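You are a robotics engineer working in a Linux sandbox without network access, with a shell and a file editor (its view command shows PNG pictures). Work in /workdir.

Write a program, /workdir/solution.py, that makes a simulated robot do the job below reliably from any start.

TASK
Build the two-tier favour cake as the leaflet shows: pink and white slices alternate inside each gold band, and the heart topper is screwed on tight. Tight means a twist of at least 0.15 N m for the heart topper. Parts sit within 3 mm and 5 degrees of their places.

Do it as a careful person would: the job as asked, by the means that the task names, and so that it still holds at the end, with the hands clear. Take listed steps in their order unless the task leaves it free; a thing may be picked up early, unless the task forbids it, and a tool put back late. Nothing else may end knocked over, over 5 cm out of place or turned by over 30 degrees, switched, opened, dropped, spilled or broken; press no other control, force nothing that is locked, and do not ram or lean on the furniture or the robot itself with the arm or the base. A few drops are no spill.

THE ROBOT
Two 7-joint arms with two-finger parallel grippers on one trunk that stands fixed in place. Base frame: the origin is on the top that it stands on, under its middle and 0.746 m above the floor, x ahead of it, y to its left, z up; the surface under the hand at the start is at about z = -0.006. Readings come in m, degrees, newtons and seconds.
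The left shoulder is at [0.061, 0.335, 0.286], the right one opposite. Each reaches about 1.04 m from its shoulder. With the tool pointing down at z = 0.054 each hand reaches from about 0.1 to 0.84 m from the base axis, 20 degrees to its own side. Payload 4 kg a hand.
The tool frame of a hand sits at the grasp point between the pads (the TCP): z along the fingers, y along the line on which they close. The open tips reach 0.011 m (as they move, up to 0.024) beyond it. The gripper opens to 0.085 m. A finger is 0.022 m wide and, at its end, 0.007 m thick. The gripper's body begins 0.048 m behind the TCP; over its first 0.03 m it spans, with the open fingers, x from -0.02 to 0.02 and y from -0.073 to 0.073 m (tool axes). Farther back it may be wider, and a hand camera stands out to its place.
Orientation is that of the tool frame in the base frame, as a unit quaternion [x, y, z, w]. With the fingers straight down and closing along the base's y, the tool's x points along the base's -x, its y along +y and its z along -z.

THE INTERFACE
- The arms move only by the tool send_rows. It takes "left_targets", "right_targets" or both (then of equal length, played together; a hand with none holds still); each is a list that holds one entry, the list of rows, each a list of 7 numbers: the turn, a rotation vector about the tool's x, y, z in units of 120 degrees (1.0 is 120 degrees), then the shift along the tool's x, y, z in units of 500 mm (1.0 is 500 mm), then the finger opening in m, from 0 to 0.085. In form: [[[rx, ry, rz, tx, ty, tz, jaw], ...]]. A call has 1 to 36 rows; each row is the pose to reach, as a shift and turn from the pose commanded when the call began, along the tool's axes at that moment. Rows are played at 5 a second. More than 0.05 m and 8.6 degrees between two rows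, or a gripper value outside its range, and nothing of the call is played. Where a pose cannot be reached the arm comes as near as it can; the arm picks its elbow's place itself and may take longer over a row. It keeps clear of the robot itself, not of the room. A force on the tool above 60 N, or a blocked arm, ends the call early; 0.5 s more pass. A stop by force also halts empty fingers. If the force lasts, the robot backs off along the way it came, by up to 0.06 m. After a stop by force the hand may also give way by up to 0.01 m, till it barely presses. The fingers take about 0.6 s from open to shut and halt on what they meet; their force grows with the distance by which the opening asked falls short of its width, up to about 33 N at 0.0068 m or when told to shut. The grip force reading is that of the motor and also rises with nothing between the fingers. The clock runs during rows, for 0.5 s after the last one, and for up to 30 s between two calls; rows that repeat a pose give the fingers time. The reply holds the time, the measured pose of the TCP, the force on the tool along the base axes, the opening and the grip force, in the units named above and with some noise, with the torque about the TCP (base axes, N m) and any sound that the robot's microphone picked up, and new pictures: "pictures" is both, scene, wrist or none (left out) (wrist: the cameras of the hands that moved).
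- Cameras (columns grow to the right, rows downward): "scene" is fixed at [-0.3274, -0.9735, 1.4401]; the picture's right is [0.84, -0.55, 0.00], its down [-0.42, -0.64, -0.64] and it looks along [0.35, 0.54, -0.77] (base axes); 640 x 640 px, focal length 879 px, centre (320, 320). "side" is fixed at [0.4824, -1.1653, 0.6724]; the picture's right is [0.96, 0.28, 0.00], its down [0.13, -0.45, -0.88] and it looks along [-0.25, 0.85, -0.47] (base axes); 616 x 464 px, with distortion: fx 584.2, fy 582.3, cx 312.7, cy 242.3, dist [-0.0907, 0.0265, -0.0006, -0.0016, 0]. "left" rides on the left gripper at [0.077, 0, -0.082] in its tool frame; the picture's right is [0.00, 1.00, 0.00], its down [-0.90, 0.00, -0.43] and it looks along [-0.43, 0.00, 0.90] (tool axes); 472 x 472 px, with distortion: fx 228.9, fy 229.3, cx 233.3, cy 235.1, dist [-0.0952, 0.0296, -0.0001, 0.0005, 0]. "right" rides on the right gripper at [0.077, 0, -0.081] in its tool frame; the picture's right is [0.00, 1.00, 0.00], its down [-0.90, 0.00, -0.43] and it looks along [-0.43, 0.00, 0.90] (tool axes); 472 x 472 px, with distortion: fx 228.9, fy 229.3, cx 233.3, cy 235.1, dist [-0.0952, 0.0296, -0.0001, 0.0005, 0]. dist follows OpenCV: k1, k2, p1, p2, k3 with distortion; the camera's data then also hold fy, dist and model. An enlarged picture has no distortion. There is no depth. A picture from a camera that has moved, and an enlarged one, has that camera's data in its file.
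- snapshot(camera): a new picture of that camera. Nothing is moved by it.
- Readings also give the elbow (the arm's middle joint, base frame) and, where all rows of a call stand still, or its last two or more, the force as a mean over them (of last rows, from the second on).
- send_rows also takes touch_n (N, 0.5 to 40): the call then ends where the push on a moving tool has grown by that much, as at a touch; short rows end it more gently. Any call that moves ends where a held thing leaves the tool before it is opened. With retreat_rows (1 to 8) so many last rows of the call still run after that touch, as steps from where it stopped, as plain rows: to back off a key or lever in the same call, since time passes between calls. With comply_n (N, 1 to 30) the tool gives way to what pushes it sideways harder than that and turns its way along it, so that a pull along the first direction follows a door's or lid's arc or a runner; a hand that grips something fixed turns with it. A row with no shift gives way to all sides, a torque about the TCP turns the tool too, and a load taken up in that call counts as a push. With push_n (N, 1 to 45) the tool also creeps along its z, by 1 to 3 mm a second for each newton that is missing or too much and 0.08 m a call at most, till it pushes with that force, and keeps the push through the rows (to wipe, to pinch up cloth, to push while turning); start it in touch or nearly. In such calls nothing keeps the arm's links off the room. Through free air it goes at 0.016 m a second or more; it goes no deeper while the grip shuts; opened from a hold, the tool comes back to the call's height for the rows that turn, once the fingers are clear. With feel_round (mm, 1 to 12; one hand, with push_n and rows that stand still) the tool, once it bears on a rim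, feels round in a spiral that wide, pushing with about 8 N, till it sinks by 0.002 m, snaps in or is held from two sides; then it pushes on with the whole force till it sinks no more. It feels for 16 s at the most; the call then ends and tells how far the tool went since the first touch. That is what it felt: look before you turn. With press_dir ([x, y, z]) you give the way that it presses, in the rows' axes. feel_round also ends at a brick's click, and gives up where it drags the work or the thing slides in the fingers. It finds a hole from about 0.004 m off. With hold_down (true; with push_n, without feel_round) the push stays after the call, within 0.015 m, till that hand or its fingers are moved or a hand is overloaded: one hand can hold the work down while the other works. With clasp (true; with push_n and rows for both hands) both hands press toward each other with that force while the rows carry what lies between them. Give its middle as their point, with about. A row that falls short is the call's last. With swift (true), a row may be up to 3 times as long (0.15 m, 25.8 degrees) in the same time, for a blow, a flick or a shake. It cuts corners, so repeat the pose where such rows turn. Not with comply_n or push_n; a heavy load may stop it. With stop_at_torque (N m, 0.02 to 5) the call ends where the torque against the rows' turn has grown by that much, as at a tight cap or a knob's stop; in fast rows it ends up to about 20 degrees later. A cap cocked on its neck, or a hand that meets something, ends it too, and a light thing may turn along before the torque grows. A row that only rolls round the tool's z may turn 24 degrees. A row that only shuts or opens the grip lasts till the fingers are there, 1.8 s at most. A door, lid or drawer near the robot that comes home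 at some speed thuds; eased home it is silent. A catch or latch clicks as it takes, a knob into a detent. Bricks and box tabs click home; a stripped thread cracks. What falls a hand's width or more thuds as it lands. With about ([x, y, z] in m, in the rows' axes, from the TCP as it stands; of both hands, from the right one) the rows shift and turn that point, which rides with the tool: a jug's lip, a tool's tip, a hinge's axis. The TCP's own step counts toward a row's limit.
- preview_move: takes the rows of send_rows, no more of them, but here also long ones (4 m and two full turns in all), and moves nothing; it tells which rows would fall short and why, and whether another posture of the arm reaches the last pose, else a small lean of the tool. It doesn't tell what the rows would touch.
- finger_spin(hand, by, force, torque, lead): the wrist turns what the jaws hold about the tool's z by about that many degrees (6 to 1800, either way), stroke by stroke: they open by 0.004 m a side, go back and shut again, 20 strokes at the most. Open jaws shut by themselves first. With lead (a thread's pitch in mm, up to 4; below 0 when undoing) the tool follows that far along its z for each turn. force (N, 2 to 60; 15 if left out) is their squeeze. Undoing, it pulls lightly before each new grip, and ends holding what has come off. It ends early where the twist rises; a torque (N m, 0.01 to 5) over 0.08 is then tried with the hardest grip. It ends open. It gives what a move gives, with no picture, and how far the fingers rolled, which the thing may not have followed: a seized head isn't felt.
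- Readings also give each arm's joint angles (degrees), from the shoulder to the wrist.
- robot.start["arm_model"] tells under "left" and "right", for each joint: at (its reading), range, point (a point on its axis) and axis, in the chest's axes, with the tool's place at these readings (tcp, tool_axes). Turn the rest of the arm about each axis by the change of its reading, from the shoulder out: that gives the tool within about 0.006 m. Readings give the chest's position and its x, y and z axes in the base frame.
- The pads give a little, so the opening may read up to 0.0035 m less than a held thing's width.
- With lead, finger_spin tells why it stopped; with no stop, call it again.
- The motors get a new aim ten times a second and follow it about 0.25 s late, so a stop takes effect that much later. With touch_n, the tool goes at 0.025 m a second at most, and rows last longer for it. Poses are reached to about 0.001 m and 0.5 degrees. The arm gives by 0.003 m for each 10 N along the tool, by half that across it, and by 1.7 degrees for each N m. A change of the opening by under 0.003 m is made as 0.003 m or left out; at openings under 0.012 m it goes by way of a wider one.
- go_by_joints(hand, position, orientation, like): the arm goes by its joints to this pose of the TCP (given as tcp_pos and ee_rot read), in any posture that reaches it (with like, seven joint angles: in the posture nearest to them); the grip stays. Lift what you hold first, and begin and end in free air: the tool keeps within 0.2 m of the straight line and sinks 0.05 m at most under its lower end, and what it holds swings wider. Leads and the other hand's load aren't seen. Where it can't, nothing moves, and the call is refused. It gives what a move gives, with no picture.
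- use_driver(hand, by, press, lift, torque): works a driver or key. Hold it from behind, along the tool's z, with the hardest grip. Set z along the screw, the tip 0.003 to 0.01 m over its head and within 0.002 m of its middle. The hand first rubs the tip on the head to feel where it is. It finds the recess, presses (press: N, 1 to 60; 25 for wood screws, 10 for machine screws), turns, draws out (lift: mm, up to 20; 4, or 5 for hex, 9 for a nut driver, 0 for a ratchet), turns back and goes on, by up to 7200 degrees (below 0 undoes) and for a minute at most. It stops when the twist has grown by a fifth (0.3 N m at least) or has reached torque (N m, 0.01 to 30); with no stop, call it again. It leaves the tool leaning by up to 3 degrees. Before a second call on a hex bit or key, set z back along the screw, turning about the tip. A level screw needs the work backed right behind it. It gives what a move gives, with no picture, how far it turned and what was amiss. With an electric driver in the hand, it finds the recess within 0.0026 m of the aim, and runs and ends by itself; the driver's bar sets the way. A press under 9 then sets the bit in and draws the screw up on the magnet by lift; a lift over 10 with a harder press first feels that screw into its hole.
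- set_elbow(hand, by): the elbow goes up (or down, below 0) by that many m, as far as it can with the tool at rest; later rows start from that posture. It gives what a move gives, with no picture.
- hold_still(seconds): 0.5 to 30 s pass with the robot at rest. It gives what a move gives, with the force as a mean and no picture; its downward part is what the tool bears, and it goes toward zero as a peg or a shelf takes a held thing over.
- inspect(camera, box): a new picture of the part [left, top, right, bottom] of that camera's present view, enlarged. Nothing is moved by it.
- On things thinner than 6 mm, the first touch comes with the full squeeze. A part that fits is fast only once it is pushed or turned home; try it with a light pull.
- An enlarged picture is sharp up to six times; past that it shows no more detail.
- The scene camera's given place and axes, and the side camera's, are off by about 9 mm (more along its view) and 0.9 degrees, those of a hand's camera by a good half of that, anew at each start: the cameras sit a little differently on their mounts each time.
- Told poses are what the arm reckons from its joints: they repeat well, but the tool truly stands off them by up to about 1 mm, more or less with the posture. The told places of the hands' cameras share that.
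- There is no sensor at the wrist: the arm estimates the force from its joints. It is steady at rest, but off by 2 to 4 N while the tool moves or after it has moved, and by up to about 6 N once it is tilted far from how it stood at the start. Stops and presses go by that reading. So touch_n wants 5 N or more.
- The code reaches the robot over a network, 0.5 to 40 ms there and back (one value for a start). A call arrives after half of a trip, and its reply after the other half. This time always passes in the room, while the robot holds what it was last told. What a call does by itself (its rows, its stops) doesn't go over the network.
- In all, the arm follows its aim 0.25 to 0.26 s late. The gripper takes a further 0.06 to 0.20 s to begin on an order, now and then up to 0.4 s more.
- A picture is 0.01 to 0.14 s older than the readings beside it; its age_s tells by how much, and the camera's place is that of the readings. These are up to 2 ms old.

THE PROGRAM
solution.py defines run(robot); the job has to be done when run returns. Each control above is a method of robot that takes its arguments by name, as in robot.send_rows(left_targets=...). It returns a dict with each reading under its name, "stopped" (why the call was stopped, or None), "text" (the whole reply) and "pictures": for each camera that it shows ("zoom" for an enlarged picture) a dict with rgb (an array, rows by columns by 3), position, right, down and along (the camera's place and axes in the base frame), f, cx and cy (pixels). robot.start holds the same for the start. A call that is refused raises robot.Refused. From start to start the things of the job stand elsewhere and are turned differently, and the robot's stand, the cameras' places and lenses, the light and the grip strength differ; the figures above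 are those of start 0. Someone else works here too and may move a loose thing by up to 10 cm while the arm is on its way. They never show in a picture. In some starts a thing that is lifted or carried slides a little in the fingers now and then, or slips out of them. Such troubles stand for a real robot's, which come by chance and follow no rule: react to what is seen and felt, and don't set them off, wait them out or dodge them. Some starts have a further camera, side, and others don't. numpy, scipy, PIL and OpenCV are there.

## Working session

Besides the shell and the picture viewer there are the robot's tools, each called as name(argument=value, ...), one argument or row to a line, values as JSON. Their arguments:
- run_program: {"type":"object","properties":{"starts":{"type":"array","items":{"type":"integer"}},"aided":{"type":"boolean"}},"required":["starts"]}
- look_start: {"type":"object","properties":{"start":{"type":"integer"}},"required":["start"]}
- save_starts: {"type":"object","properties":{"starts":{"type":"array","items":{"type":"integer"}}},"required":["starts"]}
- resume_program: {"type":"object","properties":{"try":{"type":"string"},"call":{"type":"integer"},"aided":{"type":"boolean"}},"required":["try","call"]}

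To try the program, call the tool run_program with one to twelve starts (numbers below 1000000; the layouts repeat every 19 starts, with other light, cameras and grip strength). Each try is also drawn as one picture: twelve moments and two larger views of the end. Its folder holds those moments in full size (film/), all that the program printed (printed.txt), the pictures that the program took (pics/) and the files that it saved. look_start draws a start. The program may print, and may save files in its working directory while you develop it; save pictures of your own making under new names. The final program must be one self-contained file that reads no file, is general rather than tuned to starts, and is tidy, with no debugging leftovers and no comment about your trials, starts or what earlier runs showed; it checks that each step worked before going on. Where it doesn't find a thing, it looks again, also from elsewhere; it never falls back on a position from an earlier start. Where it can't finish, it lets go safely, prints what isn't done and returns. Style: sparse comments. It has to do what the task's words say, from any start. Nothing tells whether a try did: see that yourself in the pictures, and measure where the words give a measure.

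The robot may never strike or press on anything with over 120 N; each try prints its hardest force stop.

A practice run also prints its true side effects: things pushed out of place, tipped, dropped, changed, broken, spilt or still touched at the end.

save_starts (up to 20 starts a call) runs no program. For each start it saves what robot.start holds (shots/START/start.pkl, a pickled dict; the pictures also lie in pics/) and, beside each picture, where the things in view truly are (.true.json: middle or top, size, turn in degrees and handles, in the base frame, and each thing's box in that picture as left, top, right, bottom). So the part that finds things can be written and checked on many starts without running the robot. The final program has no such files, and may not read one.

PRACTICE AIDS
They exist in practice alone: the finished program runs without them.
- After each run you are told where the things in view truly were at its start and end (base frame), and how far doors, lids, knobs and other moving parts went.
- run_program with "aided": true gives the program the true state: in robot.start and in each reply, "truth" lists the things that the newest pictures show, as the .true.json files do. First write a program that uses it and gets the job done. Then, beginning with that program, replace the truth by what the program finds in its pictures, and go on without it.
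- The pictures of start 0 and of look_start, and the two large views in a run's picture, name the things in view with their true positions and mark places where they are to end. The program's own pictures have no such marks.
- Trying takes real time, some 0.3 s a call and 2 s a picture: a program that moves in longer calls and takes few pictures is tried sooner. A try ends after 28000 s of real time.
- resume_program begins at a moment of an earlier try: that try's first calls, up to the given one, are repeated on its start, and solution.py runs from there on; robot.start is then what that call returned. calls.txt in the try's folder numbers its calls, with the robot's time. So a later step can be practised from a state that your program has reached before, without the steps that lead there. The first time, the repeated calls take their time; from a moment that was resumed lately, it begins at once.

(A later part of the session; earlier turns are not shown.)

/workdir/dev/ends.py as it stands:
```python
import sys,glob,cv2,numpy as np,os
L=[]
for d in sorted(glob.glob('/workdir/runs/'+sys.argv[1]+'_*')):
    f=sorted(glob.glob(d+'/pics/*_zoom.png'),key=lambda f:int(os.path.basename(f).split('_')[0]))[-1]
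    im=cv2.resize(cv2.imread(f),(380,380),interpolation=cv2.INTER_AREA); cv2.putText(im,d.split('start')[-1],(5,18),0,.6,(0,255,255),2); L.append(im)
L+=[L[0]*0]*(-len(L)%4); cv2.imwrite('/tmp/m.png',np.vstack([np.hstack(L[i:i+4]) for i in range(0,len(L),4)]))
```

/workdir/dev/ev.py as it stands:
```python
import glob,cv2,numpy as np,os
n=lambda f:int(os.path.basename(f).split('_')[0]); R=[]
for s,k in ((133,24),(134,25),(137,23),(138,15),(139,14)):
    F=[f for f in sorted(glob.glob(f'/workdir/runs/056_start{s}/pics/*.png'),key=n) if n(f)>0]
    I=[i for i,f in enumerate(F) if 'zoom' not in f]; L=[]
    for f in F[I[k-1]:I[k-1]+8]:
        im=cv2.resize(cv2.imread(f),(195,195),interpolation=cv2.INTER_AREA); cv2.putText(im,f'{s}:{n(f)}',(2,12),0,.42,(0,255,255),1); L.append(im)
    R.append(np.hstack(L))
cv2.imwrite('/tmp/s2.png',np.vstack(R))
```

View /tmp/s2.png

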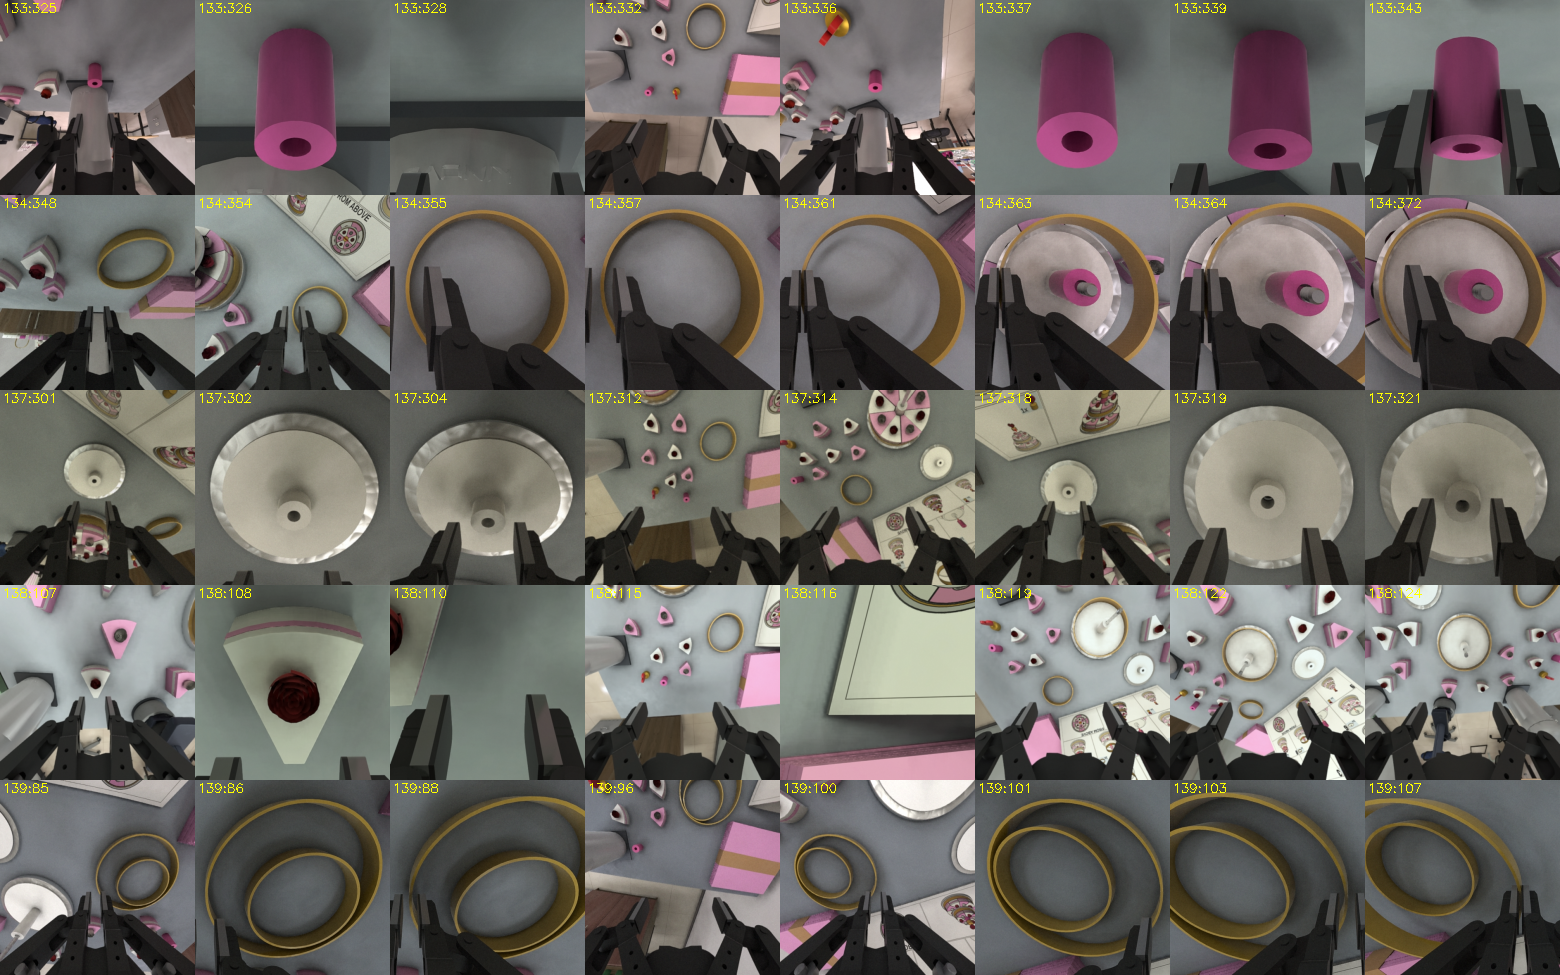

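run_program(
  starts=[144,145,146,147,148,149,150],
)

```text
start 144: the program ran to its end; ended at 998 s after 568 calls; force stops 0; side effects: none; picture: runs/057_start144/film.png
truly, at the start (base frame, m): cake board middle [0.249, -0.087, 0.073], turned -81.0 degrees; long white pillar middle [0.373, -0.437, 0.03], turned -54.0 degrees; large gold band middle [0.408, -0.283, 0.007], turned -85.0 degrees; silver tier plate middle [0.415, 0.032, 0.008], turned -86.0 degrees; short pink pillar middle [0.295, -0.435, 0.015], turned -49.0 degrees; small gold band middle [0.398, -0.289, 0.006], turned -81.0 degrees; large pink cake slice middle [0.132, 0.062, 0.026], turned -81.0 degrees; large white cake slice middle [0.169, 0.254, 0.026], turned -70.0 degrees; large pink cake slice middle [0.188, 0.163, 0.026], turned -81.0 degrees; large white cake slice middle [0.251, 0.068, 0.026], turned -101.0 degrees; large pink cake slice middle [0.269, 0.256, 0.026], turned -76.0 degrees; large white cake slice middle [0.283, 0.169, 0.026], turned -86.0 degrees; large pink cake slice middle [0.393, 0.171, 0.026], turned -96.0 degrees; large white cake slice middle [0.367, 0.285, 0.026], turned -65.0 degrees; small pink cake slice middle [0.103, -0.236, 0.021], turned -105.0 degrees; small white cake slice middle [0.18, -0.273, 0.021], turned -78.0 degrees
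truly, at the end (base frame, m): cake board middle [0.248, -0.085, 0.073], turned -83.0 degrees; long white pillar middle [0.248, -0.085, 0.047], turned -50.0 degrees; large gold band middle [0.247, -0.086, 0.02], turned -97.0 degrees; silver tier plate middle [0.248, -0.085, 0.091], turned -6.0 degrees; short pink pillar middle [0.248, -0.085, 0.12], turned -18.0 degrees; small gold band middle [0.249, -0.084, 0.093], turned -118.0 degrees; large pink cake slice middle [0.25, -0.131, 0.043], turned -176.0 degrees; large white cake slice middle [0.279, -0.05, 0.043], turned -42.0 degrees; large pink cake slice middle [0.245, -0.04, 0.043], turned 4.0 degrees; large white cake slice middle [0.283, -0.116, 0.043], turned -132.0 degrees; large pink cake slice middle [0.296, -0.083, 0.043], turned -86.0 degrees; large white cake slice middle [0.212, -0.055, 0.043], turned 49.0 degrees; large pink cake slice middle [0.2, -0.089, 0.043], turned 94.0 degrees; large white cake slice middle [0.216, -0.121, 0.043], turned 139.0 degrees; small pink cake slice middle [0.231, -0.056, 0.111], turned 33.0 degrees; small white cake slice middle [0.264, -0.054, 0.111], turned -27.0 degrees

start 145: the program ran to its end; ended at 927 s after 530 calls; force stops 0; side effects: none; picture: runs/057_start145/film.png
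truly, at the start (base frame, m): cake board middle [0.278, -0.06, 0.067], turned -83.0 degrees; long white pillar middle [0.423, -0.381, 0.023], turned -113.0 degrees; large gold band middle [0.437, -0.256, 0.0], turned -83.0 degrees; silver tier plate middle [0.43, 0.071, 0.002], turned -83.0 degrees; short pink pillar middle [0.25, -0.42, 0.008], turned -76.0 degrees; small gold band middle [0.446, -0.233, -0.001], turned -81.0 degrees; large pink cake slice middle [0.115, 0.023, 0.019], turned -90.0 degrees; large white cake slice middle [0.089, 0.143, 0.019], turned -96.0 degrees; large pink cake slice middle [0.186, 0.154, 0.019], turned -99.0 degrees; large white cake slice middle [0.308, 0.09, 0.019], turned -90.0 degrees; large pink cake slice middle [0.188, 0.306, 0.019], turned -81.0 degrees; large white cake slice middle [0.279, 0.212, 0.019], turned -77.0 degrees; large pink cake slice middle [0.379, 0.193, 0.019], turned -87.0 degrees; large white cake slice middle [0.374, 0.314, 0.019], turned -87.0 degrees; small pink cake slice middle [0.144, -0.238, 0.014], turned -102.0 degrees; small white cake slice middle [0.231, -0.225, 0.014], turned -82.0 degrees
truly, at the end (base frame, m): cake board middle [0.278, -0.059, 0.067], turned -83.0 degrees; long white pillar middle [0.278, -0.058, 0.04], turned -105.0 degrees; large gold band middle [0.278, -0.059, 0.014], turned -119.0 degrees; silver tier plate middle [0.279, -0.059, 0.085], turned 150.0 degrees; short pink pillar middle [0.278, -0.058, 0.114], turned -39.0 degrees; small gold band middle [0.279, -0.059, 0.086], turned -142.0 degrees; large pink cake slice middle [0.272, -0.012, 0.036], turned 8.0 degrees; large white cake slice middle [0.307, -0.022, 0.036], turned -37.0 degrees; large pink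 cake slice middle [0.232, -0.065, 0.036], turned 99.0 degrees; large white cake slice middle [0.241, -0.031, 0.036], turned 53.0 degrees; large pink cake slice middle [0.325, -0.052, 0.036], turned -81.0 degrees; large white cake slice middle [0.316, -0.087, 0.036], turned -127.0 degrees; large pink cake slice middle [0.285, -0.105, 0.036], turned -172.0 degrees; large white cake slice middle [0.25, -0.096, 0.036], turned 143.0 degrees; small pink cake slice middle [0.312, -0.055, 0.104], turned -82.0 degrees; small white cake slice middle [0.291, -0.028, 0.104], turned -22.0 degrees

start 146: the program ran to its end; ended at 984 s after 567 calls; force stops 0; side effects: none; picture: runs/057_start146/film.png
truly, at the start (base frame, m): cake board middle [0.242, 0.008, 0.07], turned -86.0 degrees; long white pillar middle [0.439, -0.346, 0.026], turned -83.0 degrees; large gold band middle [0.431, -0.178, 0.003], turned -82.0 degrees; silver tier plate middle [0.421, 0.091, 0.005], turned -84.0 degrees; short pink pillar middle [0.371, -0.374, 0.011], turned -73.0 degrees; small gold band middle [0.425, -0.18, 0.002], turned -70.0 degrees; large pink cake slice middle [0.194, 0.16, 0.022], turned -81.0 degrees; large white cake slice middle [0.084, 0.198, 0.022], turned -102.0 degrees; large pink cake slice middle [0.187, 0.245, 0.022], turned -91.0 degrees; large white cake slice middle [0.284, 0.161, 0.022], turned -82.0 degrees; large pink cake slice middle [0.194, 0.335, 0.022], turned -86.0 degrees; large white cake slice middle [0.282, 0.264, 0.022], turned -88.0 degrees; large pink cake slice middle [0.433, 0.265, 0.022], turned -82.0 degrees; large white cake slice middle [0.344, 0.394, 0.022], turned -54.0 degrees; small pink cake slice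 middle [0.147, -0.174, 0.017], turned -101.0 degrees; small white cake slice middle [0.213, -0.149, 0.017], turned -76.0 degrees
truly, at the end (base frame, m): cake board middle [0.242, 0.011, 0.07], turned -89.0 degrees; long white pillar middle [0.242, 0.012, 0.043], turned -155.0 degrees; large gold band middle [0.242, 0.01, 0.017], turned -18.0 degrees; silver tier plate middle [0.242, 0.011, 0.088], turned -126.0 degrees; short pink pillar middle [0.242, 0.012, 0.117], turned -65.0 degrees; small gold band middle [0.242, 0.011, 0.089], turned -30.0 degrees; large pink cake slice middle [0.239, 0.057, 0.039], turned 4.0 degrees; large white cake slice middle [0.274, 0.046, 0.039], turned -41.0 degrees; large pink cake slice middle [0.289, 0.014, 0.039], turned -86.0 degrees; large white cake slice middle [0.207, 0.04, 0.039], turned 49.0 degrees; large pink cake slice middle [0.196, 0.007, 0.039], turned 94.0 degrees; large white cake slice middle [0.278, -0.02, 0.039], turned -131.0 degrees; large pink cake slice middle [0.246, -0.036, 0.039], turned -176.0 degrees; large white cake slice middle [0.212, -0.025, 0.039], turned 139.0 degrees; small pink cake slice middle [0.275, 0.014, 0.107], turned -87.0 degrees; small white cake slice middle [0.256, 0.041, 0.107], turned -26.0 degrees

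start 147: the program ran to its end; ended at 996 s after 580 calls; force stops 0; side effects: none; picture: runs/057_start147/film.png
truly, at the start (base frame, m): cake board middle [0.289, -0.071, 0.072], turned -83.0 degrees; long white pillar middle [0.3, -0.451, 0.028], turned -52.0 degrees; large gold band middle [0.449, -0.267, 0.005], turned -83.0 degrees; silver tier plate middle [0.461, -0.021, 0.007], turned -78.0 degrees; short pink pillar middle [0.451, -0.445, 0.013], turned -85.0 degrees; small gold band middle [0.429, -0.257, 0.004], turned -100.0 degrees; large pink cake slice middle [0.172, 0.074, 0.025], turned -85.0 degrees; large white cake slice middle [0.118, 0.24, 0.025], turned -72.0 degrees; large pink cake slice middle [0.177, 0.161, 0.025], turned -77.0 degrees; large white cake slice middle [0.331, 0.09, 0.025], turned -61.0 degrees; large pink cake slice middle [0.268, 0.297, 0.025], turned -81.0 degrees; large white cake slice middle [0.272, 0.205, 0.025], turned -97.0 degrees; large pink cake slice middle [0.451, 0.105, 0.025], turned -99.0 degrees; large white cake slice middle [0.39, 0.223, 0.025], turned -108.0 degrees; small pink cake slice middle [0.207, -0.307, 0.02], turned -94.0 degrees; small white cake slice middle [0.147, -0.143, 0.02], turned -64.0 degrees
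truly, at the end (base frame, m): cake board middle [0.29, -0.07, 0.072], turned -81.0 degrees; long white pillar middle [0.289, -0.07, 0.045], turned -47.0 degrees; large gold band middle [0.29, -0.07, 0.019], turned -12.0 degrees; silver tier plate middle [0.29, -0.07, 0.09], turned 140.0 degrees; short pink pillar middle [0.29, -0.07, 0.119], turned -76.0 degrees; small gold band middle [0.291, -0.071, 0.091], turned -148.0 degrees; large pink cake slice middle [0.297, -0.117, 0.042], turned -172.0 degrees; large white cake slice middle [0.319, -0.034, 0.042], turned -37.0 degrees; large pink cake slice middle [0.284, -0.025, 0.042], turned 9.0 degrees; large white cake slice middle [0.252, -0.043, 0.042], turned 53.0 degrees; large pink cake slice middle [0.244, -0.077, 0.042], turned 98.0 degrees; large white cake slice middle [0.328, -0.099, 0.042], turned -127.0 degrees; large pink cake slice middle [0.336, -0.065, 0.042], turned -82.0 degrees; large white cake slice middle [0.262, -0.108, 0.042], turned 143.0 degrees; small pink cake slice middle [0.271, -0.043, 0.109], turned 38.0 degrees; small white cake slice middle [0.304, -0.04, 0.109], turned -23.0 degrees

start 148: the program ran to its end; ended at 962 s after 557 calls; force stops 0; side effects: none; picture: runs/057_start148/film.png
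truly, at the start (base frame, m): cake board middle [0.295, -0.051, 0.068], turned -80.0 degrees; long white pillar middle [0.477, -0.395, 0.024], turned -50.0 degrees; large gold band middle [0.471, -0.226, 0.001], turned -78.0 degrees; silver tier plate middle [0.438, 0.099, 0.003], turned -78.0 degrees; short pink pillar middle [0.42, -0.398, 0.009], turned -61.0 degrees; small gold band middle [0.453, -0.222, 0.0], turned -68.0 degrees; large pink cake slice middle [0.175, 0.087, 0.02], turned -66.0 degrees; large white cake slice middle [0.088, 0.214, 0.02], turned -97.0 degrees; large pink cake slice middle [0.195, 0.182, 0.02], turned -82.0 degrees; large white cake slice middle [0.291, 0.098, 0.02], turned -72.0 degrees; large pink cake slice middle [0.228, 0.283, 0.02], turned -98.0 degrees; large white cake slice middle [0.285, 0.199, 0.02], turned -78.0 degrees; large pink cake slice middle [0.383, 0.23, 0.02], turned -87.0 degrees; large white cake slice middle [0.37, 0.353, 0.02], turned -63.0 degrees; small pink cake slice middle [0.189, -0.266, 0.015], turned -94.0 degrees; small white cake slice middle [0.109, -0.091, 0.015], turned -39.0 degrees
truly, at the end (base frame, m): cake board middle [0.294, -0.05, 0.068], turned -80.0 degrees; long white pillar middle [0.295, -0.05, 0.041], turned -129.0 degrees; large gold band middle [0.295, -0.05, 0.015], turned -22.0 degrees; silver tier plate middle [0.295, -0.05, 0.086], turned 81.0 degrees; short pink pillar middle [0.295, -0.05, 0.115], turned -51.0 degrees; small gold band middle [0.296, -0.051, 0.087], turned -48.0 degrees; large pink cake slice middle [0.286, -0.004, 0.037], turned 11.0 degrees; large white cake slice middle [0.321, -0.011, 0.037], turned -34.0 degrees; large pink cake slice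 middle [0.342, -0.042, 0.037], turned -79.0 degrees; large white cake slice middle [0.256, -0.024, 0.037], turned 55.0 degrees; large pink cake slice middle [0.248, -0.058, 0.037], turned 101.0 degrees; large white cake slice middle [0.333, -0.077, 0.037], turned -125.0 degrees; large pink cake slice middle [0.303, -0.097, 0.037], turned -170.0 degrees; large white cake slice middle [0.268, -0.088, 0.037], turned 145.0 degrees; small pink cake slice middle [0.329, -0.045, 0.105], turned -80.0 degrees; small white cake slice middle [0.307, -0.02, 0.105], turned -19.0 degrees

start 149: the program ran to its end; ended at 1046 s after 573 calls; force stops 0; side effects: none; picture: runs/057_start149/film.png
truly, at the start (base frame, m): cake board middle [0.248, 0.08, 0.068], turned -106.0 degrees; long white pillar middle [0.343, -0.323, 0.025], turned -109.0 degrees; large gold band middle [0.336, -0.155, 0.002], turned -104.0 degrees; silver tier plate middle [0.449, 0.152, 0.003], turned -104.0 degrees; short pink pillar middle [0.119, -0.258, 0.01], turned -76.0 degrees; small gold band middle [0.333, -0.167, 0.001], turned -117.0 degrees; large pink cake slice middle [0.228, 0.257, 0.021], turned -100.0 degrees; large white cake slice middle [0.18, 0.444, 0.021], turned -111.0 degrees; large pink cake slice middle [0.193, 0.351, 0.021], turned -97.0 degrees; large white cake slice middle [0.311, 0.237, 0.021], turned -105.0 degrees; large pink cake slice middle [0.365, 0.43, 0.021], turned -73.0 degrees; large white cake slice middle [0.32, 0.337, 0.021], turned -118.0 degrees; large pink cake slice middle [0.418, 0.286, 0.021], turned -116.0 degrees; large white cake slice middle [0.492, 0.361, 0.021], turned -98.0 degrees; small pink cake slice middle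 [0.079, -0.039, 0.016], turned -119.0 degrees; small white cake slice middle [0.085, 0.051, 0.016], turned -102.0 degrees
truly, at the end (base frame, m): cake board middle [0.249, 0.081, 0.068], turned -105.0 degrees; long white pillar middle [0.25, 0.081, 0.041], turned -122.0 degrees; large gold band middle [0.25, 0.08, 0.015], turned 49.0 degrees; silver tier plate middle [0.249, 0.08, 0.086], turned 31.0 degrees; short pink pillar middle [0.25, 0.08, 0.115], turned -150.0 degrees; small gold band middle [0.25, 0.079, 0.087], turned -73.0 degrees; large pink cake slice middle [0.239, 0.035, 0.038], turned 167.0 degrees; large white cake slice middle [0.21, 0.055, 0.038], turned 122.0 degrees; large pink cake slice middle [0.296, 0.071, 0.038], turned -102.0 degrees; large white cake slice middle [0.289, 0.106, 0.038], turned -58.0 degrees; large pink cake slice middle [0.204, 0.09, 0.038], turned 78.0 degrees; large white cake slice middle [0.224, 0.12, 0.038], turned 32.0 degrees; large pink cake slice middle [0.259, 0.126, 0.038], turned -13.0 degrees; large white cake slice middle [0.274, 0.041, 0.038], turned -148.0 degrees; small pink cake slice middle [0.226, 0.055, 0.106], turned 137.0 degrees; small white cake slice middle [0.217, 0.086, 0.106], turned 77.0 degrees

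start 150: the program ran to its end; ended at 1045 s after 583 calls; force stops 0; side effects: none; picture: runs/057_start150/film.png
truly, at the start (base frame, m): cake board middle [0.215, 0.136, 0.076], turned -97.0 degrees; long white pillar middle [0.206, -0.283, 0.032], turned -115.0 degrees; large gold band middle [0.346, -0.104, 0.009], turned -96.0 degrees; silver tier plate middle [0.403, 0.186, 0.011], turned -93.0 degrees; short pink pillar middle [0.149, -0.161, 0.017], turned -114.0 degrees; small gold band middle [0.354, -0.104, 0.008], turned -98.0 degrees; large pink cake slice middle [0.171, 0.288, 0.029], turned -96.0 degrees; large white cake slice middle [0.185, 0.502, 0.029], turned -62.0 degrees; large pink cake slice middle [0.177, 0.389, 0.029], turned -99.0 degrees; large white cake slice middle [0.273, 0.274, 0.029], turned -101.0 degrees; large pink cake slice middle [0.28, 0.46, 0.029], turned -104.0 degrees; large white cake slice middle [0.298, 0.371, 0.029], turned -82.0 degrees; large pink cake slice middle [0.445, 0.307, 0.029], turned -114.0 degrees; large white cake slice middle [0.438, 0.456, 0.029], turned -101.0 degrees; small pink cake slice middle [0.155, -0.084, 0.024], turned -106.0 degrees; small white cake slice middle [0.101, -0.019, 0.024], turned -89.0 degrees
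truly, at the end (base frame, m): cake board middle [0.215, 0.137, 0.076], turned -97.0 degrees; long white pillar middle [0.216, 0.137, 0.049], turned 180.0 degrees; large gold band middle [0.215, 0.137, 0.023], turned 79.0 degrees; silver tier plate middle [0.216, 0.137, 0.094], turned -144.0 degrees; short pink pillar middle [0.216, 0.137, 0.123], turned 135.0 degrees; small gold band middle [0.216, 0.137, 0.095], turned -83.0 degrees; large pink cake slice middle [0.211, 0.091, 0.046], turned 175.0 degrees; large white cake slice middle [0.252, 0.167, 0.046], turned -50.0 degrees; large pink cake slice middle [0.168, 0.142, 0.046], turned 85.0 degrees; large white cake slice middle [0.244, 0.102, 0.046], turned -140.0 degrees; large pink cake slice middle [0.262, 0.133, 0.046], turned -95.0 degrees; large white cake slice middle [0.179, 0.108, 0.046], turned 129.0 degrees; large pink cake slice middle [0.219, 0.183, 0.046], turned -5.0 degrees; large white cake slice middle [0.186, 0.172, 0.046], turned 39.0 degrees; small pink cake slice middle [0.197, 0.109, 0.114], turned 144.0 degrees; small white cake slice middle [0.236, 0.163, 0.114], turned -35.0 degrees
```

```bash
cd /workdir/dev; python ends.py 057; for d in ../runs/057_*; do echo -n "$(basename $d) [$(cat $d/printed.txt | head -c 100)]: "; awk '$4=="snapshot"{printf "%s|", (c?c:""); c=0} $4=="inspect"{c++} END{print c}' $d/calls.txt; done; md5sum ../solution.py final_056.py ../runs/057_start150/solution.py
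```

```text
057_start144 []: |||||||||||||7|7|6|6|6|6|6|6|6|9|7|7|7|6||6|6|6|6|6|4|16
057_start145 []: |||||||||||||7|7|6|6|6|6|6|6|6|9|7|7|7|6|6|6|6|6|6|16
057_start146 []: |||||||||||||7|7|6|6|6|2||6|6|6|6|9|7|7|7|6|6|6|6|6|6|4|16
057_start147 []: |||||||||||||7|7|7|6|6|7|7|6|6|9|7|7|7|6|6|6|7|2||||6|6|4|16
057_start148 []: |||||||||||||7|7|6|6|6|6|6|6|6|9|7|7|7|6|6|6|6|6|6|4|16
057_start149 []: ||||||||||||||||||||||7|7|6|6|6|2||6|6|6|6|9|7|7|7|6|6|6|6|6|6|16
057_start150 []: |||||||||||||7|7|6|6|2||6|6|6|6|6|9|7|7|7|6|6|6|6|6|6|4|16
841d82561deb249133a2838e1364ab6e  ../solution.py
841d82561deb249133a2838e1364ab6e  final_056.py
841d82561deb249133a2838e1364ab6e  ../runs/057_start150/solution.py
```

View /tmp/m.png

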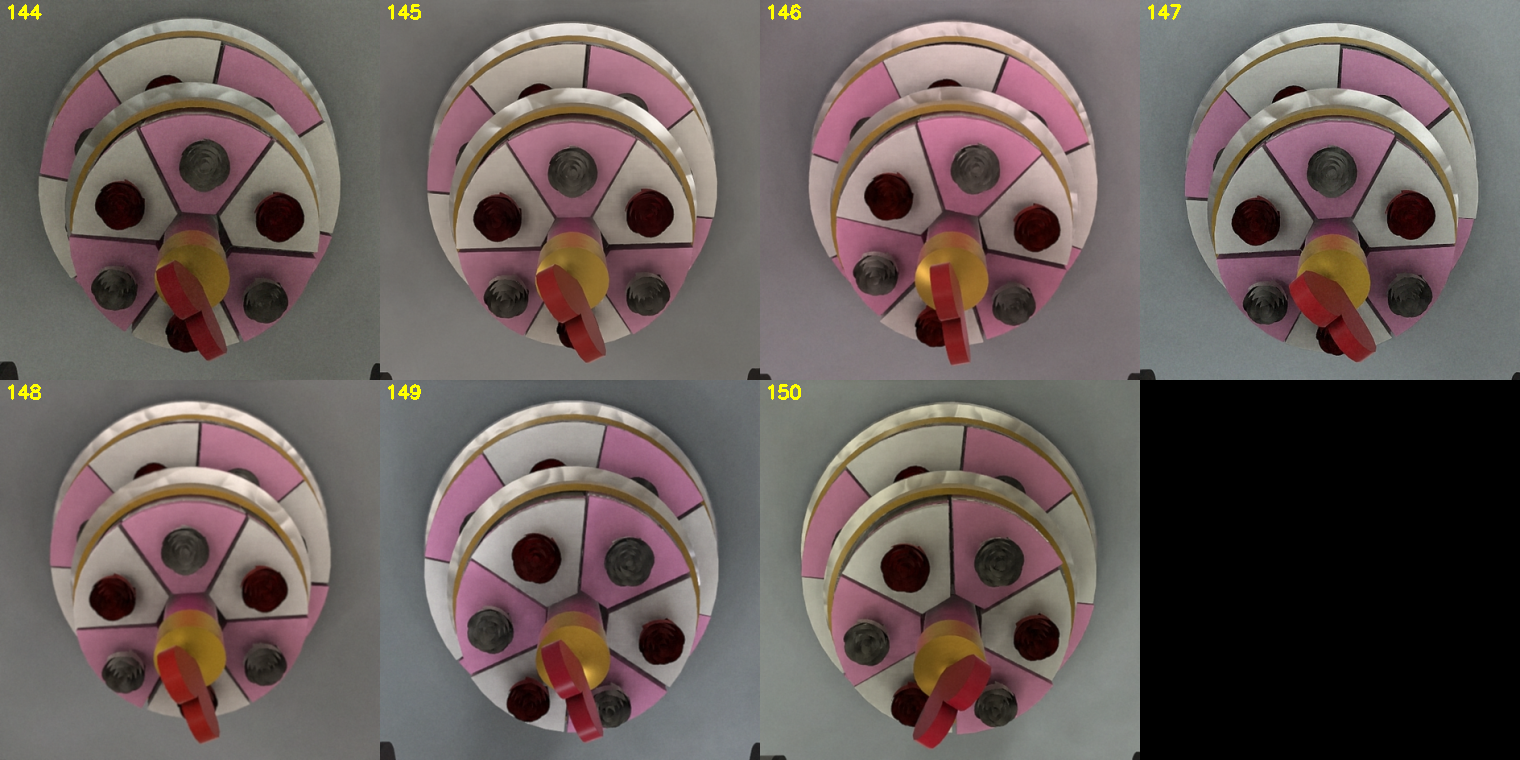

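```bash
cd /workdir/dev; sed -i 's/056_start/057_start/; s/((133,24),(134,25),(137,23),(138,15),(139,14))/((144,27),(146,18),(147,30),(149,27),(150,17))/; s/+8\]/+6]/; s/(195,195)/(170,170)/' ev.py; python ev.py; for sk in 144:27 146:18 147:30 149:27 150:17; do s=${sk%:*}; k=${sk#*:}; echo -n "$s: "; awk -v k=$k '$4=="snapshot"{c++} c==k{printf "%s(%s) ", substr($4,1,4),$2}' ../runs/057_start$s/calls.txt; echo; done
```

```text
144: snap(647.5) send(648.7) send(650.8) prev(651.2) send(653.1) 
146: snap(312.6) insp(312.9) send(314.5) insp(314.5) send(316.4) send(318.5) send(322.4) 
147: snap(709.3) insp(709.3) send(710.9) insp(710.9) send(712.8) send(714.9) send(720.4) 
149: snap(345.6) insp(345.8) send(347.4) insp(347.4) send(349.4) send(351.5) send(356.7) 
150: snap(302.9) insp(303.2) send(304.8) insp(304.8) send(306.6) send(307.9) send(309.2) send(311.3) prev(311.5) send(313.6) 
```

View /tmp/s2.png

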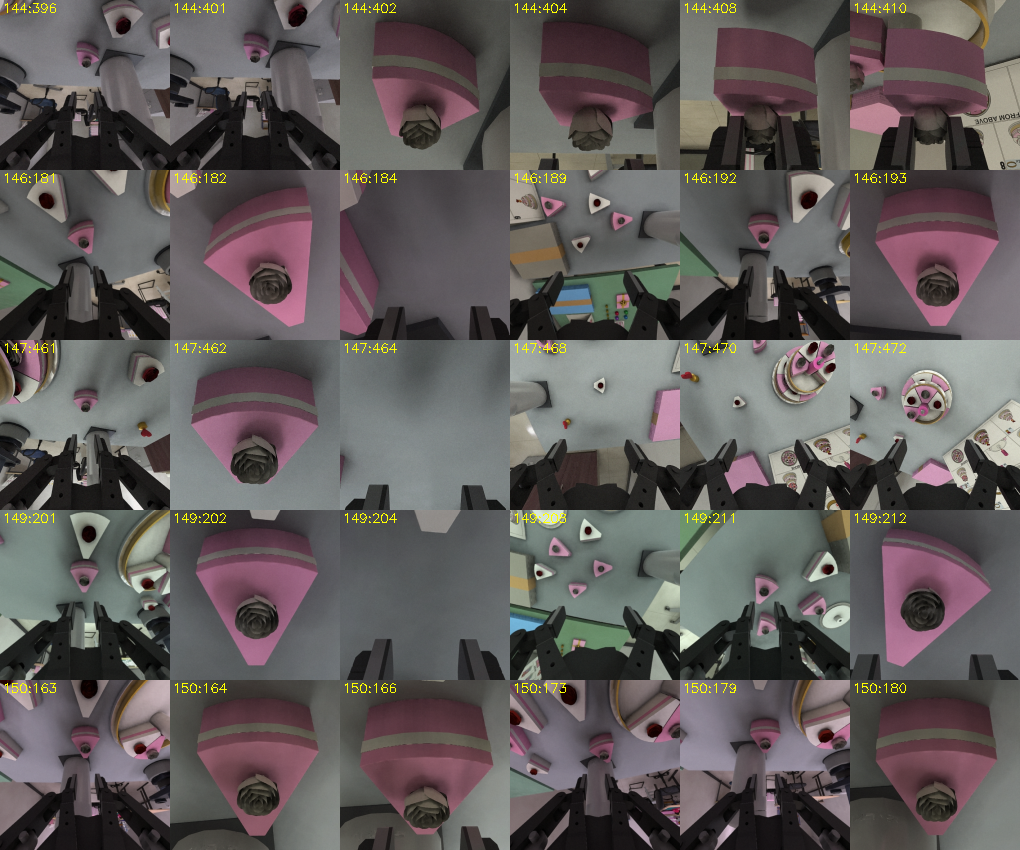

